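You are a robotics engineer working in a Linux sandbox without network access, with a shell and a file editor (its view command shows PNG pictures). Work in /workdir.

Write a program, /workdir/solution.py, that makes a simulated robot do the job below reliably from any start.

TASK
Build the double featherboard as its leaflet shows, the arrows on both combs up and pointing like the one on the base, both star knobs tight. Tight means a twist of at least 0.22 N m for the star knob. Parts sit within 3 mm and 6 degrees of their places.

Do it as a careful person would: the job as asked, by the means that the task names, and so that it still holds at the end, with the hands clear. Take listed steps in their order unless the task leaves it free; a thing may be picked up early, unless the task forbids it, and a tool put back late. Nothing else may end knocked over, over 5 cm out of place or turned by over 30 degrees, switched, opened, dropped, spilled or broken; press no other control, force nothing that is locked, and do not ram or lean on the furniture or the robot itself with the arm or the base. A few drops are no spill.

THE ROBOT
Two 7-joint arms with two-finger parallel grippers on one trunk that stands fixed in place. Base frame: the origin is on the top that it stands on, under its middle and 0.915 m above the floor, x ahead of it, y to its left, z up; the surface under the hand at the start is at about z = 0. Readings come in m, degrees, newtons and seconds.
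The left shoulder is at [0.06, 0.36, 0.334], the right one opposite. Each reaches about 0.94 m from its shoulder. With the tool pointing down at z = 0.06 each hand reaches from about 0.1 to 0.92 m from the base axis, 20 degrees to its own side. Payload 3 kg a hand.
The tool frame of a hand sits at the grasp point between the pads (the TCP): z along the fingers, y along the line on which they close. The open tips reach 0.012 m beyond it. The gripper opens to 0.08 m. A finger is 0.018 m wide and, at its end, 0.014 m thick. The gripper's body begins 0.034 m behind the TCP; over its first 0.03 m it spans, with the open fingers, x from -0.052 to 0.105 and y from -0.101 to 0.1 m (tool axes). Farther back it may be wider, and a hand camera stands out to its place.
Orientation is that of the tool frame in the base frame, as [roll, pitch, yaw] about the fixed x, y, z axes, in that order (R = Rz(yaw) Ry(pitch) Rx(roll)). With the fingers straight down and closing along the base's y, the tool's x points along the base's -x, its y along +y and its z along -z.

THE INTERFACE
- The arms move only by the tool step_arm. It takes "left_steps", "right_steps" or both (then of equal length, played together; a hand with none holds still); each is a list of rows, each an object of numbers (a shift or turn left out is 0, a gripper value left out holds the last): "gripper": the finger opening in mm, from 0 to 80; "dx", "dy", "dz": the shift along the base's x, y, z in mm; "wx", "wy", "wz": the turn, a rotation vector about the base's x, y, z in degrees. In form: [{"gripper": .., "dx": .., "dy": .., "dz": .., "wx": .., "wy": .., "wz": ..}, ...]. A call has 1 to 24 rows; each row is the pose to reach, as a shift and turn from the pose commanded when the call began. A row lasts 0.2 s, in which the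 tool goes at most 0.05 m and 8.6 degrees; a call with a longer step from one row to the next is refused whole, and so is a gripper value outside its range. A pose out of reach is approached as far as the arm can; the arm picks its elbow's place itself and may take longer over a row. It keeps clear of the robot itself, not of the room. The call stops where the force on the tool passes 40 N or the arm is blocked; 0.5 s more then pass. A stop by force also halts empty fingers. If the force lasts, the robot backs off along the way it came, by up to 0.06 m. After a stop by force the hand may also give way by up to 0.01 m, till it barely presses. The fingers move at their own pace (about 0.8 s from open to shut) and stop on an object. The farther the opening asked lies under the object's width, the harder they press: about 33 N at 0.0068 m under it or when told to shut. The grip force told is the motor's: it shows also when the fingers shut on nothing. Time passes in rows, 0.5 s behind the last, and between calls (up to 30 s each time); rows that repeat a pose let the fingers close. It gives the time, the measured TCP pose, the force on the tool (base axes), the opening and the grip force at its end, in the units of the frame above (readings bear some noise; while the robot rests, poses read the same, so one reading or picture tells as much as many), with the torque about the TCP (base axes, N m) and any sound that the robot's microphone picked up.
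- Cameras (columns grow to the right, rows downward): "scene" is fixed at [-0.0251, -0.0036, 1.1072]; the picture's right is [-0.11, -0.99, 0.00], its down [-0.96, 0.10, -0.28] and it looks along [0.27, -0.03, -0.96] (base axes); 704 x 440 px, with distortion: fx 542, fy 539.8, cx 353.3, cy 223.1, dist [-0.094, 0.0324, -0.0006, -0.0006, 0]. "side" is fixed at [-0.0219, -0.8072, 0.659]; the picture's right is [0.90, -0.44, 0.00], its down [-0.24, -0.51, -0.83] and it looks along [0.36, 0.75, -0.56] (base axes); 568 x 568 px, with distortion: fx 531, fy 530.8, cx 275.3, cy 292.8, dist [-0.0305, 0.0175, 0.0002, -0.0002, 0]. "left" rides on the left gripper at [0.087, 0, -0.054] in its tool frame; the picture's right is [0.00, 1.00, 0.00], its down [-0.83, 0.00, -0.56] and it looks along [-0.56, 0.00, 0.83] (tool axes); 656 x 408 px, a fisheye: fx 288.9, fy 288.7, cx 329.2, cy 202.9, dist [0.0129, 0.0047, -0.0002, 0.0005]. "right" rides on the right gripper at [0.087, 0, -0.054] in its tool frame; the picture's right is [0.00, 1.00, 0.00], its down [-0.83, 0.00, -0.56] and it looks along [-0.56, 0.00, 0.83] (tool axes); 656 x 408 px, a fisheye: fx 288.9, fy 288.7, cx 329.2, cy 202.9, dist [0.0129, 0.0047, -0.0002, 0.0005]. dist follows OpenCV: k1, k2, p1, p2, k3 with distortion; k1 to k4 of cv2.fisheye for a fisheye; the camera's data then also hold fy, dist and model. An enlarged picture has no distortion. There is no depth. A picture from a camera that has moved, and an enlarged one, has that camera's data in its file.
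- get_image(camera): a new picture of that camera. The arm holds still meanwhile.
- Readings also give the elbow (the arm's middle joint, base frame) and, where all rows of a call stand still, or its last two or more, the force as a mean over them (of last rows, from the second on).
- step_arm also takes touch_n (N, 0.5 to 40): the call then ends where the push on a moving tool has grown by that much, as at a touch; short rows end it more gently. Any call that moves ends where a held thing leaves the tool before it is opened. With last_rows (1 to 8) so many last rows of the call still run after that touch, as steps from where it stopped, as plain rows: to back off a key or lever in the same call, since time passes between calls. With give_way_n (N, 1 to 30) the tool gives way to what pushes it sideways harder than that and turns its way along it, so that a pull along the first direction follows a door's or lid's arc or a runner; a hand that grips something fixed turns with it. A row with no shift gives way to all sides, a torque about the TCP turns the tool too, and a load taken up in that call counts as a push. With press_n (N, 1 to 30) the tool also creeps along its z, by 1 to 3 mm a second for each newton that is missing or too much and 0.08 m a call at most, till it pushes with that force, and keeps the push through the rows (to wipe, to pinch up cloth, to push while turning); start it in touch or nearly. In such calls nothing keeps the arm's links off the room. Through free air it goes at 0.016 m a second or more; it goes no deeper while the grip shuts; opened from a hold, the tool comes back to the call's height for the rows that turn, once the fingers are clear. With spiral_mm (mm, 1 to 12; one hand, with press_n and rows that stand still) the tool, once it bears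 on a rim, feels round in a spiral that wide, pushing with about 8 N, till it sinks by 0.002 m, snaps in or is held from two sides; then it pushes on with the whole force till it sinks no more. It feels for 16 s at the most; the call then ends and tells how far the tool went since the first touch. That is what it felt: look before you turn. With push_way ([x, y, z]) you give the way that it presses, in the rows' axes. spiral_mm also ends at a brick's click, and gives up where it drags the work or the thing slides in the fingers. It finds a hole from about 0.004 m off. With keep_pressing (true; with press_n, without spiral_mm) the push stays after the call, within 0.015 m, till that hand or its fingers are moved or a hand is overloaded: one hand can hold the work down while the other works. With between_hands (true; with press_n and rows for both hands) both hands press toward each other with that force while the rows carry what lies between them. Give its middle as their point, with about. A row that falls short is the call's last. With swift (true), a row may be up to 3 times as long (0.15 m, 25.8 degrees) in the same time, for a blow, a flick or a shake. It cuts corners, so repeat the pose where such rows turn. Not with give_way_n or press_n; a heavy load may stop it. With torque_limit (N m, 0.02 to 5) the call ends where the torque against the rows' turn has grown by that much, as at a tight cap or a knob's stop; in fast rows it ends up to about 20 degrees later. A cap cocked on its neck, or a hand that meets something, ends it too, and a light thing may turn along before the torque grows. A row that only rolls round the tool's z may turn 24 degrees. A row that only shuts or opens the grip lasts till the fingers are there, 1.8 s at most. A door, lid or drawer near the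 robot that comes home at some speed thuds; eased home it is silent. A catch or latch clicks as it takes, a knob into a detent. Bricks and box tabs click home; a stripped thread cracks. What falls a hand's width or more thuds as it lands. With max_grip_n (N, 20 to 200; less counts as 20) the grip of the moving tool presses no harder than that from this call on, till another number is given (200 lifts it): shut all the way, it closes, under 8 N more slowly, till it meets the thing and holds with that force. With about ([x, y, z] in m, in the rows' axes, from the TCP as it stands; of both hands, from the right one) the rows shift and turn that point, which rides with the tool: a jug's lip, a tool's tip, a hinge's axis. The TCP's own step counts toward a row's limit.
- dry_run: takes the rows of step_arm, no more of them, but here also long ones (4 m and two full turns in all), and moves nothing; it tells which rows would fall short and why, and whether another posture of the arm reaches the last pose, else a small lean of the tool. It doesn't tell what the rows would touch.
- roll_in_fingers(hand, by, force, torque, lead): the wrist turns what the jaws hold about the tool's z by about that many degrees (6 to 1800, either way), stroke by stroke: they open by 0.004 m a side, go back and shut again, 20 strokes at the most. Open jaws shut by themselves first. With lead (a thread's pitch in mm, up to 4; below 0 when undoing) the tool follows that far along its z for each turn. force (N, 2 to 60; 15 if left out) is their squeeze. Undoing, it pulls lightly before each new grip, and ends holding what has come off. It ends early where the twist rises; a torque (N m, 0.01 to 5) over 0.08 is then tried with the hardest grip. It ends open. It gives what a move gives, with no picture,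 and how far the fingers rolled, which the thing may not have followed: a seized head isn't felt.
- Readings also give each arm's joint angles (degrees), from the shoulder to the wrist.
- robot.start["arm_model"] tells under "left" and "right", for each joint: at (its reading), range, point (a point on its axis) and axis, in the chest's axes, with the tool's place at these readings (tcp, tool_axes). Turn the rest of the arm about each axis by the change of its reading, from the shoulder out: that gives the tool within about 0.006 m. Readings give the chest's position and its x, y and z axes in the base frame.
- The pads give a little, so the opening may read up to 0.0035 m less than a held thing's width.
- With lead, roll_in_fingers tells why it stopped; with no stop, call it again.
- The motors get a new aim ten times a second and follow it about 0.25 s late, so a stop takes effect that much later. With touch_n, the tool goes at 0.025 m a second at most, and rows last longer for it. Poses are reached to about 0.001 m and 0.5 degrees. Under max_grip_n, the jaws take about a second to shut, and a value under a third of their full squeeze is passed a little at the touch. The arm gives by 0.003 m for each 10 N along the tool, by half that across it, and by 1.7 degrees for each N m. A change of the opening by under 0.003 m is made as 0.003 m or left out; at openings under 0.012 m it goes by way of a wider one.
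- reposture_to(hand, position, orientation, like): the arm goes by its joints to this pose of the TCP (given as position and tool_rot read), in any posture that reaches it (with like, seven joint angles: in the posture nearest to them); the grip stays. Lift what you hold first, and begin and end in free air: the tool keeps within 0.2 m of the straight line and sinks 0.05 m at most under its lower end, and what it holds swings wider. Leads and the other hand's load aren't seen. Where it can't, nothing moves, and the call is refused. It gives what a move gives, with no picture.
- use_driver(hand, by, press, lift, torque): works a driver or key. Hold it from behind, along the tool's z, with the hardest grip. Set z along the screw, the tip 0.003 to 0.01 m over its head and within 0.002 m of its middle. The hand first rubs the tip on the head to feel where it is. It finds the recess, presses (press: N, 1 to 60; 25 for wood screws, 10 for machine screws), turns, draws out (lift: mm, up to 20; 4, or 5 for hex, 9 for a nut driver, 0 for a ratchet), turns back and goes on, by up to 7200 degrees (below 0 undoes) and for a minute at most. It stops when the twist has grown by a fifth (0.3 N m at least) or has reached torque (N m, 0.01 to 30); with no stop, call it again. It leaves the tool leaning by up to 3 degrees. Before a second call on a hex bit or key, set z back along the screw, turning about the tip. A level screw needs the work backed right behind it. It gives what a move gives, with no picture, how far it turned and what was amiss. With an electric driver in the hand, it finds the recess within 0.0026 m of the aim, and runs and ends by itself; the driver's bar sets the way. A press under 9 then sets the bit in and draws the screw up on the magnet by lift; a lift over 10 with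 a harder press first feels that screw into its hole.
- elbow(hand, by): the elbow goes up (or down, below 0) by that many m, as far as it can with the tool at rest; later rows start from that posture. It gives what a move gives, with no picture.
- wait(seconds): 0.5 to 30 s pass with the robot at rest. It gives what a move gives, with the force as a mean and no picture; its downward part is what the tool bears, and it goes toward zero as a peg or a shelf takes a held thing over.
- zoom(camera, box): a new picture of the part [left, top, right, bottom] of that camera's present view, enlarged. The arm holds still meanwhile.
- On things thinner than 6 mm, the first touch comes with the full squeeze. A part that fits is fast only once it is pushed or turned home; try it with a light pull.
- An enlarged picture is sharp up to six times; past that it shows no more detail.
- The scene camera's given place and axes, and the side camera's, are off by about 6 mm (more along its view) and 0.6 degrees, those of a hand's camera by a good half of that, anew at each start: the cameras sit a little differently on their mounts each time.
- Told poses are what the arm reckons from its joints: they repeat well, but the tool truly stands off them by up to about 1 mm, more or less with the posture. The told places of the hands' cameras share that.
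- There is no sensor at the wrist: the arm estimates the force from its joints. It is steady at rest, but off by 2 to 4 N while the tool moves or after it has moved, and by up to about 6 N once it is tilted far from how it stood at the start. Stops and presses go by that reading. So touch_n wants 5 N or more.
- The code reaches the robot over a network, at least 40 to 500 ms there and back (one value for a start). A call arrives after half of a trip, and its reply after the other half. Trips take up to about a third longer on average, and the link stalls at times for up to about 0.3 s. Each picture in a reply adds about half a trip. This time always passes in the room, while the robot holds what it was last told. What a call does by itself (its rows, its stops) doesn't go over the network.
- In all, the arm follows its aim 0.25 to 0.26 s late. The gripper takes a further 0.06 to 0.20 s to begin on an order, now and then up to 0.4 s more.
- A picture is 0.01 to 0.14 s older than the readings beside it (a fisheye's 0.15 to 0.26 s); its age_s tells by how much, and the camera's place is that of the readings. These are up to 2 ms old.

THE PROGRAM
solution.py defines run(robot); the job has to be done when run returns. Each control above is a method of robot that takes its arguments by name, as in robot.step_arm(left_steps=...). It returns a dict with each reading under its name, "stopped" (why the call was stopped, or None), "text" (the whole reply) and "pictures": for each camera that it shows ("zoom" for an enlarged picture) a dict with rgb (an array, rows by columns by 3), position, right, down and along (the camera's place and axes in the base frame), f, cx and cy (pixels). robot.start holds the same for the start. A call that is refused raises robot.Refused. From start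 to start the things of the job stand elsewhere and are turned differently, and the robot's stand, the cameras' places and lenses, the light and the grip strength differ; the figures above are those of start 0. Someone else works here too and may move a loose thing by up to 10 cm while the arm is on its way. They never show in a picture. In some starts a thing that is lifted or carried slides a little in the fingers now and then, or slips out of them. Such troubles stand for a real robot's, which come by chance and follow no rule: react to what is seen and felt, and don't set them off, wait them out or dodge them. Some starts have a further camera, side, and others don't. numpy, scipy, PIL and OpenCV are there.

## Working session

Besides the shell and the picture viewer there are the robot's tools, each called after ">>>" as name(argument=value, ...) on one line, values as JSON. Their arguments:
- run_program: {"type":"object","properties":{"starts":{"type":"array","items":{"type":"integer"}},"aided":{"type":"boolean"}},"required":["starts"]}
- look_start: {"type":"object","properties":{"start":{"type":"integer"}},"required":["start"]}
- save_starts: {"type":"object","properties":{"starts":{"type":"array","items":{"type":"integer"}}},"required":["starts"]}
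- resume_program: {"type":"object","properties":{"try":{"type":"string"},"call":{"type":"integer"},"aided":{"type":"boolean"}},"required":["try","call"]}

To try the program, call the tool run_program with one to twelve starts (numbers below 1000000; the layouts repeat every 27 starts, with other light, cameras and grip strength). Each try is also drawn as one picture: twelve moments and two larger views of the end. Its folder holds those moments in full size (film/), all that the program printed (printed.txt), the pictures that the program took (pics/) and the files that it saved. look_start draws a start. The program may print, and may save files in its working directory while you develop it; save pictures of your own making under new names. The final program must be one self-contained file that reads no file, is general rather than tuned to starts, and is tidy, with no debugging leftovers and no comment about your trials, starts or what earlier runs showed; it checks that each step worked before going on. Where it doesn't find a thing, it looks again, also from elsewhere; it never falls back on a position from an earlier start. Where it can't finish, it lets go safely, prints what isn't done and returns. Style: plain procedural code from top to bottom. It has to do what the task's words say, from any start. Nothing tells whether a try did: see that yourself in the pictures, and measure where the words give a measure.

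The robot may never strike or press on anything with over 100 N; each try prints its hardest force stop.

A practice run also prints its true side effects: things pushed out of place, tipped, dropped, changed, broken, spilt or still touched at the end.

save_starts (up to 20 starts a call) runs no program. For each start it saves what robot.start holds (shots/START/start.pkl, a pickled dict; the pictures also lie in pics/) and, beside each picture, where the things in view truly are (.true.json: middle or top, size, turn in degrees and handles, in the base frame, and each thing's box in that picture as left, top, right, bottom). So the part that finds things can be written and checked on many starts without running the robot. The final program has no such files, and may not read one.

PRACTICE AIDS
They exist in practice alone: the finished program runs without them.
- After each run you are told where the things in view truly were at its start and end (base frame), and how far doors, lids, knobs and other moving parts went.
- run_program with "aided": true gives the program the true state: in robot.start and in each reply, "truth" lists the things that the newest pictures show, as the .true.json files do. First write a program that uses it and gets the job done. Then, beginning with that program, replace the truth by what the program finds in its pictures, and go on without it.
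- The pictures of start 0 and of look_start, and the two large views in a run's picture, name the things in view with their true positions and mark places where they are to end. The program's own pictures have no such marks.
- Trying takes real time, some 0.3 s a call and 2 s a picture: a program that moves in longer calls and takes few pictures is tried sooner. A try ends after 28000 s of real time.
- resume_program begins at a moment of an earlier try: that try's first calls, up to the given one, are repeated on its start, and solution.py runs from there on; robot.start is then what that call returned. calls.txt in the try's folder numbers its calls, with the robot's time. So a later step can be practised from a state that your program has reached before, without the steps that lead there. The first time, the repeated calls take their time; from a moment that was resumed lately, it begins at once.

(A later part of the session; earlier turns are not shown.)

```bash
cd /workdir && ls && wc -l src/*.py exp/*.py && cat src/a_head.py src/b_arm.py
```

```text
__pycache__
build.py
core.py
dev.py
dims.py
dims2.py
dims3.py
exp
fit0.pkl
fit1.pkl
grid.py
kin.py
lib.py
mont.py
pics
runs
shots
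solution.py
src
start0
viz
   79 src/a_head.py
  340 src/b_arm.py
  104 src/c_shapes.py
  208 src/d_see.py
   27 src/e_room.py
   48 src/f_look.py
   48 exp/_x.py
   30 exp/collect1.py
   29 exp/common.py
   19 exp/phys1.py
  932 total
"""Builds the double featherboard: comb, two spacers, comb, two washers, two star knobs."""
import types

import cv2
import numpy as np
from scipy import ndimage
from scipy.spatial.transform import Rotation

HANDS = ("left", "right")
UP = np.array([0.0, 0.0, 1.0])

# What the program knows at the moment: the robot, its last reply and the things it has seen.
now = types.SimpleNamespace()


class Trouble(Exception):
    """A step did not go as planned."""


# ---------------------------------------------------------------- geometry

def turn(axis, degrees):
    return Rotation.from_rotvec(unit(axis) * np.radians(degrees)).as_matrix()


def unit(v):
    v = np.asarray(v, float)
    return v / np.maximum(np.linalg.norm(v, axis=-1, keepdims=True), 1e-12)


def pose(position=(0, 0, 0), axes=np.eye(3)):
    T = np.eye(4)
    T[:3, :3], T[:3, 3] = axes, position
    return T


def inverse(T):
    return pose(-T[:3, :3].T @ T[:3, 3], T[:3, :3].T)


def apply(T, points):
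    return np.asarray(points, float) @ T[:3, :3].T + T[:3, 3]


def shifted(T, by):
    return pose(T[:3, 3] + by, T[:3, :3])


def nudge(step):
    """The pose for a small step: three shifts, then a rotation vector in radians."""
    return pose(step[:3], Rotation.from_rotvec(step[3:]).as_matrix())


def angle(a, b):
    return np.degrees(np.arccos(np.clip(unit(a) @ unit(b), -1, 1)))


def heading(v):
    return np.degrees(np.arctan2(v[1], v[0]))


def tool_axes(yaw, lean=0.0):
    """Fingers down. At yaw 0 the camera is on the robot's side; a lean above 0 lowers it."""
    return turn(UP, yaw) @ np.diag([-1.0, 1.0, -1.0]) @ turn([0, 1, 0], -lean)


def block(centre, size, axes=np.eye(3)):
    return pose(centre, axes), np.asarray(size, float) / 2


def distance_to_blocks(points, blocks):
    """For each point, its distance to the nearest block (below 0 inside one)."""
    least = np.full(points.shape[:-1], 9.0)
    for T, half in blocks:
        d = np.abs((points - T[:3, 3]) @ T[:3, :3]) - half
        outside = np.sqrt((np.maximum(d, 0) ** 2).sum(-1))
        least = np.minimum(least, outside + np.minimum(d.max(-1), 0))
    return least


# ---------------------------------------------------------------- the arms

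SHOULDER = {"left": np.array([0.06, 0.36, 0.334]), "right": np.array([0.06, -0.36, 0.334])}
MIRROR = {"left": -1.0, "right": 1.0}
JOINT_LOW = np.array([-164.0, -99, -164, 6, -164, -33, -209])
JOINT_HIGH = np.array([164.0, 99, 164, 174, 164, 179, 119])
JOINT_WEIGHT = np.array([1.0, 1.0, 0.8, 1.0, 0.7, 0.7, 0.3])
UPPER_ARM = np.array([0.0825, 0, 0.316])
FOREARM = np.array([-0.0825, 0, 0.384])
WRIST = np.array([-0.088, 0, 0.207])
FINGERTIP = 0.012

# Balls that cover the links: frame, x, y, z, radius. The first six stay near the shoulder.
LINK_BALLS = np.array(
    [[0, 0, y, 0, 0.07] for y in (-0.065, 0.065)]
    + [[1, 0, 0, z, 0.07] for z in (0.06, 0.13, 0.2)] + [[1, 0.03, 0, 0.26, 0.075]]
    + [[2, 0, y, 0, 0.068] for y in (-0.055, 0.055)]
    + [[2, -0.05, 0, 0.05, 0.08], [2, -0.0825, 0, 0.11, 0.07], [2, -0.0825, 0, 0.17, 0.07]]
    + [[3, 0, y, z, 0.055] for y in (-0.06, 0.06) for z in (-0.15, -0.075, 0)]
    + [[4, 0, 0, 0, 0.06], [4, -0.045, 0, 0, 0.06], [4, -0.088, 0, -0.025, 0.058], [4, -0.088, 0, 0.03, 0.058]])


def hand_balls(opening):
    """Balls that cover the gripper, in the tool frame: x, y, z, radius."""
    balls = [[0, 0, -0.125, 0.048], [0.05, 0, -0.085, 0.012], [-0.041, 0, -0.072, 0.017]]
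    balls += [[0.092, y, -0.066, 0.017] for y in (-0.007, 0.007)]
    balls += [[x, y, -0.05, 0.005] for x in (-0.048, -0.035) for y in (-0.012, 0, 0.012)]
    balls += [[x, y, -0.125, 0.024] for x in (-0.02, 0.02) for y in (-0.068, 0.068)]
    balls += [[0, y, z, r] for y in (-0.072, -0.036, 0, 0.036, 0.072) for z, r in ((-0.085, 0.03), (-0.06, 0.027))]
    balls += [[x, y, -0.043, 0.009] for x in (-0.011, 0.011) for y in np.linspace(-0.092, 0.092, 11)]
    for side in (-1, 1):
        balls += [[x, side * (opening / 2 + y), z, 0.003] for x in (-0.006, 0.006)
                  for y in (0.003, 0.011) for z in (-0.003, FINGERTIP - 0.003)]
        balls += [[0, side * (opening / 2 + 0.013), -0.012, 0.009], [0, side * (opening / 2 + 0.018), -0.026, 0.011]]
    return np.array(balls)


def about_z(a):
    c, s, o = np.cos(a), np.sin(a), np.zeros_like(a)
    return np.stack([c, -s, o, s, c, o, o, o, o + 1], -1).reshape(-1, 3, 3)


def about_y(a):
    c, s, o = np.cos(a), np.sin(a), np.zeros_like(a)
    return np.stack([c, o, s, o, o + 1, o, -s, o, c], -1).reshape(-1, 3, 3)


def link_frames(hand, postures):
    """Origins and axes of shoulder, upper arm, elbow, forearm, wrist and tool for each posture."""
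    q, m = np.radians(np.atleast_2d(postures)), MIRROR[hand]
    R0 = about_z(m * q[:, 0])
    R1 = R0 @ about_y(q[:, 1]) @ about_z(m * q[:, 2])
    R2 = R1 @ about_y(q[:, 3])
    R3 = R2 @ about_z(m * q[:, 4])
    R4 = R3 @ about_y(q[:, 5])
    R5 = R4 @ about_z(m * q[:, 6])
    shoulder = np.tile(SHOULDER[hand], (len(q), 1))
    elbow = shoulder + R1 @ UPPER_ARM
    wrist = elbow + R2 @ FOREARM
    return (np.stack([shoulder, shoulder, elbow, wrist, wrist, wrist + R4 @ WRIST], 1),
            np.stack([R0, R1, R2, R3, R4, R5], 1))


def tool_at(hand, posture):
    origins, axes = link_frames(hand, posture)
    return pose(origins[0, 5], axes[0, 5])


def postures_for(hand, T, margin=3.0, step=1.5):
    """All postures that put the tool at T, solved in closed form for each angle of the last joint."""
    m = MIRROR[hand]
    q7 = np.radians(np.arange(JOINT_LOW[6], JOINT_HIGH[6], step))
    R4 = T[:3, :3] @ about_z(-m * q7)
    reach = T[:3, 3] - R4 @ WRIST - SHOULDER[hand]
    a, b = np.linalg.norm(UPPER_ARM), np.linalg.norm(FOREARM)
    bend = ((reach ** 2).sum(1) - a * a - b * b) / (2 * a * b)
    q4 = np.arccos(np.clip(bend, -1, 1)) + np.arcsin(UPPER_ARM[0] / a) - np.arcsin(FOREARM[0] / b)
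    in_forearm = about_y(-q4) @ UPPER_ARM + FOREARM
    in_wrist = np.einsum("nji,nj->ni", R4, reach)
    sine = -in_wrist[:, 1] / in_forearm[:, 0]
    ok = (np.abs(bend) < 0.97) & (np.abs(sine) < 1)
    q7, q4, in_forearm, in_wrist, sine, R4 = (v[ok] for v in (q7, q4, in_forearm, in_wrist, sine, R4))
    found = []
    for q5 in (np.arcsin(sine), np.pi - np.arcsin(sine)):
        q6 = np.arctan2(np.cos(q5) * in_forearm[:, 0], in_forearm[:, 2]) - np.arctan2(in_wrist[:, 0], in_wrist[:, 2])
        R1 = R4 @ about_y(-q6) @ about_z(-q5) @ about_y(-q4)
        for s in (1, -1):
            q1 = np.arctan2(s * R1[:, 1, 2], s * R1[:, 0, 2])
            q2 = s * np.arccos(np.clip(R1[:, 2, 2], -1, 1))
            q3 = np.arctan2(s * R1[:, 2, 1], -s * R1[:, 2, 0])
            found.append(np.stack([m * q1, q2, m * q3, q4, m * q5, q6, q7], 1))
    middle = (JOINT_LOW + JOINT_HIGH) / 2
    q = (np.degrees(np.concatenate(found)) - middle + 180) % 360 - 180 + middle
    return q[((q > JOINT_LOW + margin) & (q < JOINT_HIGH - margin)).all(1)]


def arm_balls(hand, postures, tool_balls):
    """Centres (posture, ball, xyz) and radii of the balls on the links, then of those on the tool."""
    origins, axes = link_frames(hand, postures)
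    balls = np.vstack([LINK_BALLS, np.c_[np.full(len(tool_balls), 5), tool_balls]])
    frame = balls[:, 0].astype(int)
    return origins[:, frame] + np.einsum("nbij,bj->nbi", axes[:, frame], balls[:, 1:4]), balls[:, 4]


def other(hand):
    return HANDS[1 - HANDS.index(hand)]


def column_gap(hand, points):
    """Distance from points to the column that carries an arm."""
    aside = np.linalg.norm(points[..., :2] - SHOULDER[hand][:2], axis=-1)
    radius = np.interp(points[..., 2], [0.02, 0.06, 0.14, 0.25], [0.085, 0.068, 0.06, 0.07])
    return np.hypot(np.maximum(aside - radius, 0), np.maximum(points[..., 2] - 0.35, 0))


def arm_clearance(hand, postures, tool_balls, blocks, mind_other=True):
    """For each posture, the room that its links and that its tool have, as two arrays."""
    centres, radii = arm_balls(hand, postures, tool_balls)
    gap = np.minimum(distance_to_blocks(centres, blocks), column_gap(other(hand), centres))
    n = len(LINK_BALLS)
    gap[:, 11:] = np.minimum(gap[:, 11:], column_gap(hand, centres[:, 11:]))
    if mind_other:
        theirs, their_radii = arm_balls(other(hand), joints(other(hand)), tool_cover(other(hand)))
        big = their_radii > 0.01
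        theirs, their_radii = theirs[0, big], their_radii[big]
        square = (centres ** 2).sum(-1)[..., None] + (theirs ** 2).sum(-1) - 2 * centres @ theirs.T
        gap = np.minimum(gap, (np.sqrt(np.maximum(square, 0)) - their_radii).min(-1))
    own = np.linalg.norm(centres[:, n:, None] - centres[:, None, :6], axis=-1) - radii[:6]
    gap[:, n:] = np.minimum(gap[:, n:], own.min(-1))
    gap -= radii
    return gap[:, :n].min(1), gap[:, n:].min(1)


def tool_clearance(T, tool_balls, blocks):
    centres = apply(T, tool_balls[:, :3])
    gap = np.minimum(distance_to_blocks(centres, blocks), np.minimum(*(column_gap(h, centres) for h in HANDS)))
    return (gap - tool_balls[:, 3]).min()


def posture_cost(hand, postures):
    """Low for easy postures: the elbow high, the wrist unflipped, the joints far from their limits."""
    slack = np.minimum(postures - JOINT_LOW, JOINT_HIGH - postures)
    elbow = link_frames(hand, postures)[0][:, 2]
    return (4 * np.maximum(0, 15 - slack).sum(1) + 600 * np.maximum(0, 0.58 - elbow[:, 2])
            + 0.25 * np.abs(postures[:, [0, 2, 4]]).sum(1))


def joint_distance(a, b):
    return np.linalg.norm((a - b) * JOINT_WEIGHT, axis=-1)


def best_posture(hand, stations, tool_balls, blocks, near=None, mind_other=False):
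    """The easiest posture at the first pose from which the arm can go on through the further ones.

    Returns its cost and the posture, or None if there is none.
    """
    chain = [postures_for(hand, stations[0])]
    for T in stations[1:]:
        further = postures_for(hand, T, margin=2.0)
        if not len(further) or not len(chain[0]):
            return None
        apart = joint_distance(chain[-1][:, None], further[None])
        chain.append(further[apart.argmin(1)])
        chain = [q[apart.min(1) < 40] for q in chain]
    if not len(chain[0]):
        return None
    cost = np.mean([posture_cost(hand, q) for q in chain], 0)
    if near is not None:
        cost = cost + 0.4 * joint_distance(chain[0], near)
    order = np.argsort(cost)
    for batch in (order[:24:4], order[24::8]):
        if len(batch):
            room = np.min([arm_clearance(hand, q[batch], tool_balls, blocks, mind_other)[0] for q in chain], 0)
            total = np.where(room > 0.012, cost[batch] + 2000 * np.maximum(0, 0.04 - room), np.inf)
            if np.isfinite(total.min()):
                return total.min(), chain[0][batch[total.argmin()]]
    return None


# ---------------------------------------------------------------- moving

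def command(name, **arguments):
    now.reply = getattr(now.robot, name)(**arguments)
    return now.reply


def joints(hand):
    return np.array(now.reply[hand + "_joint angles"], float)


def tool(hand):
    axes = Rotation.from_euler("xyz", now.reply[hand + "_tool_rot"], degrees=True).as_matrix()
    return pose(now.reply[hand + "_position"], axes)


def opening(hand):
    return now.reply[hand + "_opening"]


def force(hand):
    return np.array(now.reply[hand + "_force"], float)


def tool_cover(hand):
    """Balls that cover the gripper and what it holds."""
    balls, held = hand_balls(opening(hand)), now.held[hand]
    if held is None:
        return balls
    cover = SHAPES[held.kind].balls
    return np.vstack([balls, np.c_[apply(held.T, cover[:, :3]), cover[:, 3]]])


def leg_is_free(hand, a, b, balls, blocks, ends):
    """Whether the straight way between two postures is clear; near the ends it may be as tight as there."""
    way = np.linspace(a, b, int(joint_distance(a, b) / 2.5) + 3)
    links, tool_gap = arm_clearance(hand, way, balls, blocks)
    tcp = link_frames(hand, way)[0][:, 5]
    need_links, need_tool = np.full(len(way), 0.015), np.full(len(way), 0.025)
    for posture, link_room, tool_room in ends:
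        away = joint_distance(way, posture)
        need_links = np.minimum(need_links, link_room - 0.003 + 0.0002 * away)
        need_tool = np.minimum(need_tool, tool_room - 0.002 + 0.0004 * away)
    return (links > need_links).all() and (tool_gap > need_tool).all() and tcp[:, 2].max() < 0.62


def raised(hand, posture, by):
    options = postures_for(hand, shifted(tool_at(hand, posture), by))
    return options[[joint_distance(options, posture).argmin()]] if len(options) else np.empty((0, 7))


def plan_way(hand, goal, blocks):
    """Postures that lead from the present one to the goal, found by growing a tree from each end."""
    start, balls = joints(hand), tool_cover(hand)
    ends = [(q, *(gap[0] for gap in arm_clearance(hand, q, balls, blocks))) for q in (start, goal)]

    def free(a, b):
        return leg_is_free(hand, a, b, balls, blocks, ends)

    if free(start, goal):
        return [goal]
    trees = [[[start]], [[goal]]]
    tries = [(side, q) for lift in (0.05, 0.1, 0.18) for side in (0, 1) for q in raised(hand, trees[side][0][0], lift * UP)]
    for k in range(400):
        spread = (12 + k / 8) / JOINT_WEIGHT ** 0.5
        q = start + (goal - start) * now.random.random() + now.random.normal(size=7) * spread
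        tries.append((k % 2, np.clip(q, JOINT_LOW + 5, JOINT_HIGH - 5)))
    for side, q in tries:
        if min(gap[0] for gap in arm_clearance(hand, q, balls, blocks)) < 0.015:
            continue
        branch = min(trees[side], key=lambda way: joint_distance(way[-1], q))
        if not free(branch[-1], q):
            continue
        trees[side].append(branch + [q])
        for meeting in sorted(trees[1 - side], key=lambda way: joint_distance(way[-1], q))[:3]:
            if free(q, meeting[-1]):
                way = (branch + [q] + meeting[::-1])[::1 - 2 * side]
                short = [0]
                while short[-1] < len(way) - 1:
                    i = short[-1]
                    short.append(next(j for j in range(len(way) - 1, i, -1) if j == i + 1 or free(way[i], way[j])))
                return [way[i] for i in short[1:]]
    raise Trouble(f"the {hand} arm finds no clear way")


def split_leg(hand, a, b):
    """Cuts a leg into pieces in which the tool stays near the straight line and hardly sinks."""
    tcp = link_frames(hand, np.linspace(a, b, 11))[0][:, 5]
    stray = np.linalg.norm(tcp - np.linspace(tcp[0], tcp[-1], 11), axis=1).max()
    sink = min(tcp[0, 2], tcp[-1, 2]) - tcp[:, 2].min()
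    if stray < 0.1 and sink < 0.025:
        return [b]
    return split_leg(hand, a, (a + b) / 2) + split_leg(hand, (a + b) / 2, b)


def reposture(hand, T, posture):
    angles = Rotation.from_matrix(T[:3, :3]).as_euler("xyz", degrees=True)
    try:
        command("reposture_to", hand=hand, position=T[:3, 3].tolist(), orientation=angles.tolist(), like=posture.tolist())
    except now.robot.Refused as refusal:
        raise Trouble(f"the {hand} arm refuses a posture: {refusal}")
    if now.reply["stopped"]:
        raise Trouble(now.reply["stopped"])


def travel(hand, posture):
    """Takes the arm through free air to a posture; the other arm makes room if it has to."""
    blocks = obstacles()
    way = np.linspace(joints(hand), posture, 12)
    balls = tool_cover(hand)
    if not now.parked[other(hand)] and now.free_to_park[other(hand)]:
        if min(gap.min() for gap in arm_clearance(hand, way, balls, [])) < 0.04:
            park(other(hand))
    now.parked[hand] = False
    for goal in plan_way(hand, posture, blocks):
        for q in split_leg(hand, joints(hand), goal):
            reposture(hand, tool_at(hand, q), q)


def go_to(hand, stations):
    """Travels to the first of these poses, in a posture that also suits the further ones."""
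    found = best_posture(hand, stations, tool_cover(hand), obstacles(), near=joints(hand))
    if found is None:
        raise Trouble(f"the {hand} hand cannot reach {stations[0][:3, 3].round(3)}")
    travel(hand, found[1])


def park(hand):
    """Puts the hand high up on its own side."""
    side = -MIRROR[hand]
    wall = now.board[1, 3] + WALL_ASIDE
    y = min(0.42, wall - 0.16) if hand == "left" else -0.5
    now.free_to_park[hand] = False
    try:
        go_to(hand, [pose([0.42, y, 0.36], tool_axes(side * 0))])
    finally:
        now.free_to_park[hand] = True
    now.parked[hand] = True


def slide(hand, T, stride=0.02, grip=None, rest=0, **options):
    """Moves the tool to T on a straight line. Returns why it stopped early, or None."""
    now.parked[hand] = False
    while True:
        here = tool(hand)
        shift = T[:3, 3] - here[:3, 3]
        spin = Rotation.from_matrix(T[:3, :3] @ here[:3, :3].T).as_rotvec(degrees=True)
        count = int(max(np.linalg.norm(shift) / stride, np.linalg.norm(spin) / 6)) + 1
        shares = [min(1.0, k / count) for k in range(1, count + rest + 1)][:24]
        rows = [dict(zip(("dx", "dy", "dz", "wx", "wy", "wz"), (np.r_[1000 * shift, spin] * s).tolist())) for s in shares]
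        if grip is not None:
            rows[0]["gripper"] = 1000 * float(grip)
        command("step_arm", **{hand + "_steps": rows}, **options)
        if now.reply["stopped"] or shares[-1] == 1.0:
            return now.reply["stopped"]


def set_grip(hand, width, **options):
    command("step_arm", **{hand + "_steps": [{"gripper": 1000 * float(width)}]}, **options)
```

```bash
cd /workdir && cat src/c_shapes.py src/d_see.py src/e_room.py src/f_look.py
```

```text
# ---------------------------------------------------------------- the parts
# A shape is a table of edge points: place, direction, the normals of the two faces that meet
# there, and whether the edge is sharp (a smooth one shows only on the outline). Sizes in mm.

def edge_rows(a, b, normal_1, normal_2, sharp, spacing):
    count = max(1, round(np.linalg.norm(b - a) / spacing))
    places = a + (b - a) * ((np.arange(count) + 0.5) / count)[:, None]
    return np.c_[places / 1000, np.tile(np.r_[unit(b - a), normal_1, normal_2, sharp], (count, 1))]


def loft(rings, spacing, sharp_rings=None):
    """Edges of a solid given by anticlockwise polygons (z, corners), from the bottom up."""
    rings = [np.c_[corners, np.full(len(corners), z)] for z, corners in rings]
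    sides = [unit(np.cross(np.roll(low, -1, 0) - low, high - low)) for low, high in zip(rings, rings[1:])]
    faces = [np.tile(-UP, (len(rings[0]), 1))] + sides + [np.tile(UP, (len(rings[0]), 1))]
    rows = []
    for k, ring in enumerate(rings):
        for i in range(len(ring)):
            sharp = sharp_rings is None or k in sharp_rings
            rows.append(edge_rows(ring[i], ring[(i + 1) % len(ring)], faces[k][i], faces[k + 1][i], sharp, spacing))
            if k < len(sides):
                corner = sides[k][i - 1] @ sides[k][i] < 0.6
                rows.append(edge_rows(ring[i], rings[k + 1][i], sides[k][i - 1], sides[k][i], corner, spacing))
    return np.vstack(rows)


def marking(corners, z, facing, spacing, closed=True):
    """Edges of a figure on a flat face: a printed arrow, or the rim of a hole."""
    ring = np.c_[corners, np.full(len(corners), z)]
    pairs = zip(ring if closed else ring[:-1], np.roll(ring, -1, 0))
    return np.vstack([edge_rows(a, b, facing * UP, facing * UP, True, spacing) for a, b in pairs])


def circle(radius, count=48, lobes=0.0, y=0.0):
    a = 2 * np.pi * np.arange(count) / count
    return (radius + lobes * np.cos(6 * a))[:, None] * np.c_[np.cos(a), np.sin(a)] + [0, y]


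def rectangle(x0, x1, y0, y1):
    return np.array([[x0, y0], [x1, y0], [x1, y1], [x0, y1]], float)


def arrow(x, length, head=17.5, width=7.0, shaft=2.0):
    tail, neck = length / 2, head - length / 2
    return np.array([[-shaft, tail], [-shaft, neck], [-width, neck], [0, -tail], [width, neck], [shaft, neck], [shaft, tail]]) + [x, 0]


def mm_block(x0, x1, y0, y1, z0, z1):
    low, high = np.array([x0, y0, z0]) / 1000, np.array([x1, y1, z1]) / 1000
    return block((low + high) / 2, high - low)


def shape(edges, middle, slabs=(), rounds=(), blocks=None, balls=()):
    """Slabs and rounds (y, radius, lobes, z0, z1) hide edges; the arms avoid the blocks; balls cover it when held."""
    return types.SimpleNamespace(edges=np.vstack(edges), middle=np.array(middle) / 1000, slabs=slabs,
                                 rounds=np.array(rounds, float) / 1000, blocks=blocks or slabs,
                                 balls=np.array(balls, float) / 1000)


STUD_Y, STUD_TOP, PLATE, COMB, SPACER, WASHER, KNOB = 0.045, 0.079, 0.016, 0.014, 0.020, 0.002, 0.024


def base_shape():
    """Its origin lies on the board midway between the studs; its arrow points along -y."""
    edges = [loft([(0, rectangle(-60, 14, -84.3, 84.3)), (15, rectangle(-60, 14, -84.3, 84.3)),
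                   (16, rectangle(-59, 13, -83.3, 83.3))], 3, sharp_rings=[]),
             marking(arrow(-43.1, 46.3, 17.7, 7.15, 2.05), 16, 1, 1.5)]
    edges += [loft([(16, circle(3.95, 24, y=y)), (76.9, circle(3.95, 24, y=y)), (78.8, circle(2.5, 24, y=y))], 2, [])
              for y in (-45, 45)]
    plate = mm_block(-60, 14, -85, 85, 0, 16)
    return shape(edges, [-23, 0, 16], [plate], [[y, 4, 0, 0, 78] for y in (-45, 45)],
                 [plate] + [mm_block(-4, 4, y - 4, y + 4, 0, 79) for y in (-45, 45)])


def comb_shape():
    """Its origin lies on the plain face midway between the slots; feathers along +x, arrow along -y."""
    outline = np.array([[-13.5, -75], [13.5, -75], [13.5, -61.5], [42.5, -76.5], [42.5, 60], [13.5, 75], [-13.5, 75]])
    edges = [loft([(0, outline), (14, outline)], 3)]
    edges += [marking(rectangle(-8, 8, y - 4.6, y + 4.6), z, facing, 1.5) for y in (-45, 45) for z, facing in ((0, -1), (14, 1))]
    balls = [[x, y, 7, 9] for x in (-5, 14.5, 34) for y in np.linspace(-68, 68, 7)]
    return shape(edges, [14.5, 0, 7], [mm_block(-13.5, 13.5, -75, 75, 0, 14), mm_block(13.5, 42.5, -62, 60, 0, 14)],
                 blocks=[mm_block(-13.5, 42.5, -76.5, 75, 0, 14)], balls=balls)


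def ring_shape(radius, bore, height):
    edges = [loft([(0, circle(radius)), (height, circle(radius))], 1.5),
             marking(circle(bore, 24), 0, -1, 1.5), marking(circle(bore, 24), height, 1, 1.5)]
    return shape(edges, [0, 0, height / 2], rounds=[[0, radius, 0, 0, height]],
                 blocks=[mm_block(-radius, radius, -radius, radius, 0, height)], balls=[[0, 0, height / 2, radius]])


def knob_shape():
    """Its origin lies at the mouth of its thread; one lobe points along +x."""
    rim, inset = circle(17.9, 72, 2.15), circle(16.0, 72, 2.1)
    edges = [loft([(12, inset), (13.2, rim), (21.9, rim), (24, inset)], 1.5, [0, 3]),
             loft([(0, circle(9.6)), (12, circle(9.6))], 1.5, [0])]
    return shape(edges, [0, 0, 12], rounds=[[0, 9.6, 0, 0, 12], [0, 17.6, 2.15, 13, 23]],
                 blocks=[mm_block(-19, 19, -19, 19, 0, 24)], balls=[[0, 0, 15, 19]])


SHAPES = {"base": base_shape(), "comb": comb_shape(), "spacer": ring_shape(11, 4.5, 20),
          "washer": ring_shape(12, 4.4, 2), "knob": knob_shape()}


# ---------------------------------------------------------------- pictures

def camera_pose(picture):
    """Where the camera truly is: the told place, mended by what is known of its mount."""
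    u, _, vt = np.linalg.svd(np.array([picture["right"], picture["down"], picture["along"]], float).T)
    return pose(picture["position"], u @ vt) @ now.mount[picture["camera"]]


def through_lens(picture, points):
    """Pixels of points given in the camera's frame."""
    x, y, z = np.moveaxis(points, -1, 0)
    if picture.get("model") == "fisheye":
        k, r = picture["dist"], np.hypot(x, y) + 1e-12
        t = np.arctan2(r, z)
        scale = t * (1 + k[0] * t ** 2 + k[1] * t ** 4 + k[2] * t ** 6 + k[3] * t ** 8) / r
        a, b = x * scale, y * scale
    else:
        a, b = x / np.maximum(z, 1e-6), y / np.maximum(z, 1e-6)
        if "dist" in picture:
            k1, k2, p1, p2, k3 = picture["dist"]
            r2 = np.minimum(a * a + b * b, 2.0)
            scale = 1 + k1 * r2 + k2 * r2 ** 2 + k3 * r2 ** 3
            a, b = a * scale + 2 * p1 * a * b + p2 * (r2 + 2 * a * a), b * scale + p1 * (r2 + 2 * b * b) + 2 * p2 * a * b
    return np.stack([picture["f"] * a + picture["cx"], picture.get("fy", picture["f"]) * b + picture["cy"]], -1)


def pixels(picture, points):
    return through_lens(picture, apply(inverse(camera_pose(picture)), points))


def sample(image, uv):
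    uv = uv.astype(np.float32)
    return cv2.remap(image, uv[..., 0], uv[..., 1], cv2.INTER_LINEAR, borderMode=cv2.BORDER_REPLICATE)


def in_picture(picture, uv, border=3):
    height, width = picture["rgb"].shape[:2]
    inside = ((uv > border) & (uv < np.array([width, height]) - border - 1)).all(-1)
    if picture.get("model") == "fisheye":
        inside &= np.hypot(uv[..., 0] - picture["cx"], uv[..., 1] - picture["cy"]) < 1.08 * picture["f"]
    return inside


def make_view(picture, centre, reach, grain):
    """The picture redrawn as by a plain camera aimed at centre, with pixels of that grain (m) there."""
    target = apply(inverse(camera_pose(picture)), centre)
    distance, z = np.linalg.norm(target), unit(target)
    x = unit(np.cross([0, 1, 0], z))
    aim, f, half = np.array([x, np.cross(z, x), z]).T, distance / grain, int(reach / grain)
    across = np.arange(-half, half + 1.0)
    rays = np.stack(np.broadcast_arrays(across[None], across[:, None], f), -1) @ aim.T
    uv = through_lens(picture, rays)
    stretch = np.linalg.norm(uv[half, half + 1] - uv[half, half])
    image = cv2.GaussianBlur(picture["rgb"].astype(np.float32), (0, 0), max(0.6, 0.8 * stretch))
    image, valid = sample(image, uv), in_picture(picture, uv)
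    dx, dy = (cv2.Sobel(image, -1, *d, scale=1 / 8) for d in ((1, 0), (0, 1)))
    energy = (dx * dx + dy * dy).sum(-1)
    noise = np.sqrt(np.percentile(energy[valid], 40)) + 0.05 if valid.any() else 1.0
    field = np.stack([(dx * dx - dy * dy).sum(-1), 2 * (dx * dy).sum(-1)], -1) / (energy + (4 * noise) ** 2)[..., None]
    return types.SimpleNamespace(picture=picture, aim=pose(axes=aim), f=f, half=half, grain=grain, image=image,
                                 valid=valid, noise=noise, field=(field * valid[..., None]).astype(np.float32))


def view_pose(view):
    return camera_pose(view.picture) @ view.aim


def view_pixels(view, points):
    inside = apply(inverse(view_pose(view)), points)
    return view.f * inside[:, :2] / inside[:, 2:] + view.half


# ---------------------------------------------------------------- fitting shapes to pictures

def behind_blocks(points, eye, blocks, grow):
    """Which points have a block between themselves and the eye."""
    hidden = np.zeros(len(points), bool)
    for T, half in blocks:
        start = (points - T[:3, 3]) @ T[:3, :3]
        way = (eye - points) @ T[:3, :3] + 1e-12
        near, far = (-half - grow - start) / way, (half + grow - start) / way
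        enter, leave = np.minimum(near, far).max(1), np.maximum(near, far).min(1)
        hidden |= (enter < leave) & (leave > 0) & (enter < 1)
    return hidden


def behind_shape(points, eye, kind, T, grow):
    """Which points are hidden by a part at pose T."""
    form = SHAPES[kind]
    points, eye = apply(inverse(T), points), apply(inverse(T), eye)
    hidden = behind_blocks(points, eye, form.slabs, grow)
    way = eye - points + 1e-12
    for y, radius, lobes, z0, z1 in form.rounds:
        ends = np.sort((np.array([z0 - grow, z1 + grow]) - points[:, 2:]) / way[:, 2:], 1)
        nearest = -((points[:, :2] - [0, y]) * way[:, :2]).sum(1) / (way[:, :2] ** 2).sum(1)
        span = (radius + lobes) / np.linalg.norm(way[:, :2], axis=1)
        enter = np.maximum(np.maximum(ends[:, 0], 0), nearest - span)
        leave = np.minimum(ends[:, 1], nearest + span)
        on_way = points[:, None, :2] - [0, y] + np.linspace(enter, leave, 9).T[..., None] * way[:, None, :2]
        rim = radius + grow + lobes * np.cos(6 * np.arctan2(on_way[..., 1], on_way[..., 0]))
        hidden |= (enter < leave) & (np.linalg.norm(on_way, axis=-1) < rim).any(1)
    return hidden


def visible_edges(view, kind, T, others=()):
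    """The edge points of a part that this view shows: places, pixels, normals in the picture, rows."""
    edges, eye = SHAPES[kind].edges, view_pose(view)[:3, 3]
    towards = apply(inverse(T), eye) - edges[:, :3]
    front_1, front_2 = (towards * edges[:, 6:9]).sum(1) > 0, (towards * edges[:, 9:12]).sum(1) > 0
    rows = np.flatnonzero((front_1 != front_2) | (front_1 & (edges[:, 12] > 0)))
    points = apply(T, edges[rows, :3])
    uv = view_pixels(view, points)
    along = view_pixels(view, points + 1e-4 * edges[rows, 3:6] @ T[:3, :3].T) - uv
    at = np.clip(uv.round().astype(int), 0, 2 * view.half)
    shown = (np.abs(uv - view.half) < view.half - 3).all(1) & view.valid[at[:, 1], at[:, 0]]
    shown &= np.linalg.norm(along, axis=1) > 0.3e-4 / view.grain
    shown &= ~behind_shape(points, eye, kind, T, -0.0004) & ~behind_blocks(points, eye, view.picture["hiders"], 0.0)
    for thing in others:
        shown &= ~behind_shape(points, eye, thing.kind, thing.T, -0.0002)
    return points[shown], uv[shown], unit(along[shown][:, ::-1] * [1, -1]), rows[shown]


def doubled(normals):
    return np.c_[normals[:, 0] ** 2 - normals[:, 1] ** 2, 2 * normals[:, 0] * normals[:, 1]]


def edge_offsets(view, kind, T, search, others=()):
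    """For each visible edge point: its place, the way across it, how far off the picture's edge is, a weight."""
    points, uv, normals, rows = visible_edges(view, kind, T, others)
    if len(points) < 6:
        return np.zeros((0, 3)), np.zeros((0, 3)), np.zeros(0), np.zeros(0), rows[:0]
    steps = np.arange(-search - 2, search + 2.1, 0.5)
    lines = uv[:, None] + steps[None, :, None] * normals[:, None]
    beside = (normals[:, ::-1] * [1, -1])[:, None]
    strips = [sample(view.image, lines + k * beside) for k in (-1.5, 0, 1.5)]
    profile = sum(strips) / 3
    across = np.linalg.norm(profile[:, 2:] - profile[:, :-2], axis=-1)
    lengthwise = np.linalg.norm(strips[2] - strips[0], axis=-1)[:, 1:-1] / 3
    steps = steps[1:-1]
    peak = (across[:, 1:-1] >= across[:, :-2]) & (across[:, 1:-1] > across[:, 2:])
    quality = across ** 2 / (across ** 2 + 9 * lengthwise ** 2 + (3 * view.noise) ** 2)
    merit = (quality * across ** 0.3 * np.exp(-(steps / search) ** 2))[:, 1:-1] * peak
    i, k = np.arange(len(points)), merit.argmax(1) + 1
    before, top, after = across[i, k - 1], across[i, k], across[i, k + 1]
    offset = steps[k] + 0.25 * np.clip((after - before) / np.maximum(2 * top - before - after, 1e-6), -1, 1)
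    V = view_pose(view)
    depth = (points - V[:3, 3]) @ V[:3, 2]
    way = np.c_[normals, -((uv - view.half) * normals).sum(1) / view.f] @ V[:3, :3].T
    return points, way, offset * depth / view.f, quality[i, k] * peak.any(1), rows


def support(view, kind, T, others=()):
    """The share of a part's visible edges that the picture bears out, and their number."""
    _, _, offsets, weights, _ = edge_offsets(view, kind, T, 2.0, others)
    return (weights * np.exp(-(offsets / (1.3 * view.grain)) ** 2)).sum() / max(len(offsets), 1), len(offsets)


def edge_equations(view, kind, T, search, others):
    points, way, offsets, weights, _ = edge_offsets(view, kind, T, search, others)
    weights = weights / (1 + (offsets / (0.35 * search * view.grain)) ** 2) ** 2 / (2 * view.grain) ** 2
    return points, way, offsets, weights


def refine(views, kind, T, slack, frame=np.eye(3), searches=(6, 4, 3, 2, 2), others=(), anchor=None):
    """Moves a part's pose till its edges lie on the pictures' edges.

    slack says how far it may stray from the anchor pose: three shifts (mm), three turns (degrees), in the frame's axes.
    """
    anchor = T if anchor is None else anchor
    stiffness = np.diag(np.r_[np.array(slack[:3]) / 1000, np.radians(slack[3:])] ** -2.0)
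    for search in searches:
        middle = middle_of(kind, T)
        strayed = np.r_[(middle - middle_of(kind, anchor)) @ frame,
                        Rotation.from_matrix(T[:3, :3] @ anchor[:3, :3].T).as_rotvec() @ frame]
        H, b = stiffness.copy(), -stiffness @ strayed
        for view in views:
            points, way, offsets, weights = edge_equations(view, kind, T, search, others)
            J = np.c_[way @ frame, np.cross(points - middle, way) @ frame]
            H, b = H + J.T @ (J * weights[:, None]), b + J.T @ (weights * offsets)
        step = np.linalg.solve(H, b)
        T = pose(middle) @ nudge(np.r_[frame @ step[:3], frame @ step[3:]]) @ pose(-middle) @ T
    return T


def middle_of(kind, T):
    return apply(T, SHAPES[kind].middle)


def slide_match(view, kind, T, within, others=()):
    """Slides a part's outline over the view. Returns the best match and the pose, moved level, that gives it."""
    _, uv, normals, _ = visible_edges(view, kind, T, others)
    if len(uv) < 15:
        return 0.0, T
    span = int(within / view.grain)
    if not hasattr(view, "soft"):
        view.soft = cv2.GaussianBlur(view.field, (0, 0), 0.8)
    at = uv.round().astype(int)
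    low = at.min(0)
    stencil = np.zeros((*(at.max(0) - low + 1)[::-1], 2), np.float32)
    np.add.at(stencil, (at[:, 1] - low[1], at[:, 0] - low[0]), doubled(normals) / len(uv))
    padded = cv2.copyMakeBorder(view.soft, span, span, span, span, cv2.BORDER_CONSTANT)
    region = padded[low[1]:low[1] + stencil.shape[0] + 2 * span, low[0]:low[0] + stencil.shape[1] + 2 * span]
    _, best, _, where = cv2.minMaxLoc(cv2.matchTemplate(region, stencil, cv2.TM_CCORR))
    middle, V = middle_of(kind, T), view_pose(view)
    ray = V[:3, :3] @ np.r_[view_pixels(view, middle[None])[0] + where - span - view.half, view.f]
    return best, shifted(T, V[:3, 3] + ray * (middle[2] - V[2, 3]) / ray[2] - middle)


# ---------------------------------------------------------------- the bench

BOARD_SIZE = np.array([0.31, 0.76, 0.012])
BOARD_TOP = 0.012
WALL_ASIDE = 0.59


def bench_blocks():
    """The bench and the space round the kit board that the arms keep out of."""
    lean = turn([0, 1, 0], 36)
    around = [block([0, 0, -0.5], [4, 4, 1]), block([0, 0, BOARD_TOP / 2], BOARD_SIZE),
              block([0, WALL_ASIDE + 0.5, 1], [4, 1, 3]), block([0.87, 0, 1], [1, 4, 3]),
              block(np.array([0.172, 0.05, 0]) + lean @ [0.05, 0, 0.165], [0.1, 0.94, 0.34], lean),
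              block([0.22, -0.53, 0.04], [0.2, 0.17, 0.09]), block([-0.04, -0.75, 0.04], [0.15, 0.4, 0.08]),
              block([0.1, -1.09, 0.09], [0.5, 1.0, 0.18])]
    camera_post = [block([-0.04, 0, 0.6], [0.14, 0.09, 1.2]), block([0, 0, 0.03], [0.15, 0.11, 0.06])]
    return [(now.board @ T, half) for T, half in around] + camera_post


def obstacles(but=()):
    blocks = bench_blocks()
    for thing in now.things:
        if not any(thing is b for b in but):
            blocks += [(thing.T @ T, half) for T, half in SHAPES[thing.kind].blocks]
    return blocks


# ---------------------------------------------------------------- taking pictures

def hand_hiders(hand):
    """Blocks for the fingers and the gripper's body, which hide things from the cameras."""
    half, T = 500 * opening(hand), tool(hand)
    pieces = [mm_block(-30, 24, -104, 104, -100, -34)]
    for side in (-1, 1):
        for y0, y1, z0, z1 in ((-1, 15.5, -8, 13), (5, 23, -17, -6), (12, 29, -36, -15)):
            pieces.append(mm_block(-11, 11, *sorted((side * (half + y0), side * (half + y1))), z0, z1))
    return [(T @ place, size) for place, size in pieces]


def label(picture, camera):
    return dict(picture, camera=camera, hiders=[piece for hand in HANDS for piece in hand_hiders(hand)])


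def photo(camera):
    return label(now.robot.get_image(camera=camera)["pictures"][camera], camera)


def eye(camera):
    """The camera's pose at this moment."""
    first = now.first[camera]
    return tool(camera) @ now.seat[camera] @ now.mount[camera] if camera in HANDS else camera_pose(first)


def close_up(camera, centre, reach):
    """An enlarged picture of what lies within reach of centre."""
    lens, target = now.first[camera], apply(inverse(eye(camera)), centre)
    across = unit(np.cross([0, 1, 0], target))
    ring = circle(reach, 12)
    uv = through_lens(lens, target + ring[:, :1] * across + ring[:, 1:] * unit(np.cross(target, across)))
    height, width = lens["rgb"].shape[:2]
    low, high = np.maximum(uv.min(0) - 4, 0), np.minimum(uv.max(0) + 4, [width, height])
    if (high - low).min() < 12 or (high - low).max() > 400:
        return photo(camera)
    return label(now.robot.zoom(camera=camera, box=[int(v) for v in (*low, *high)])["pictures"]["zoom"], camera)


def begin(robot):
    now.robot, now.reply, now.random = robot, robot.start, np.random.default_rng(0)
    now.held, now.things = dict.fromkeys(HANDS), []
    now.parked, now.free_to_park = dict.fromkeys(HANDS, False), dict.fromkeys(HANDS, True)
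    now.mount = {camera: np.eye(4) for camera in robot.start["pictures"]}
    now.first = {camera: label(picture, camera) for camera, picture in robot.start["pictures"].items()}
    now.seat = {hand: inverse(tool(hand)) @ camera_pose(now.first[hand]) for hand in HANDS}
```

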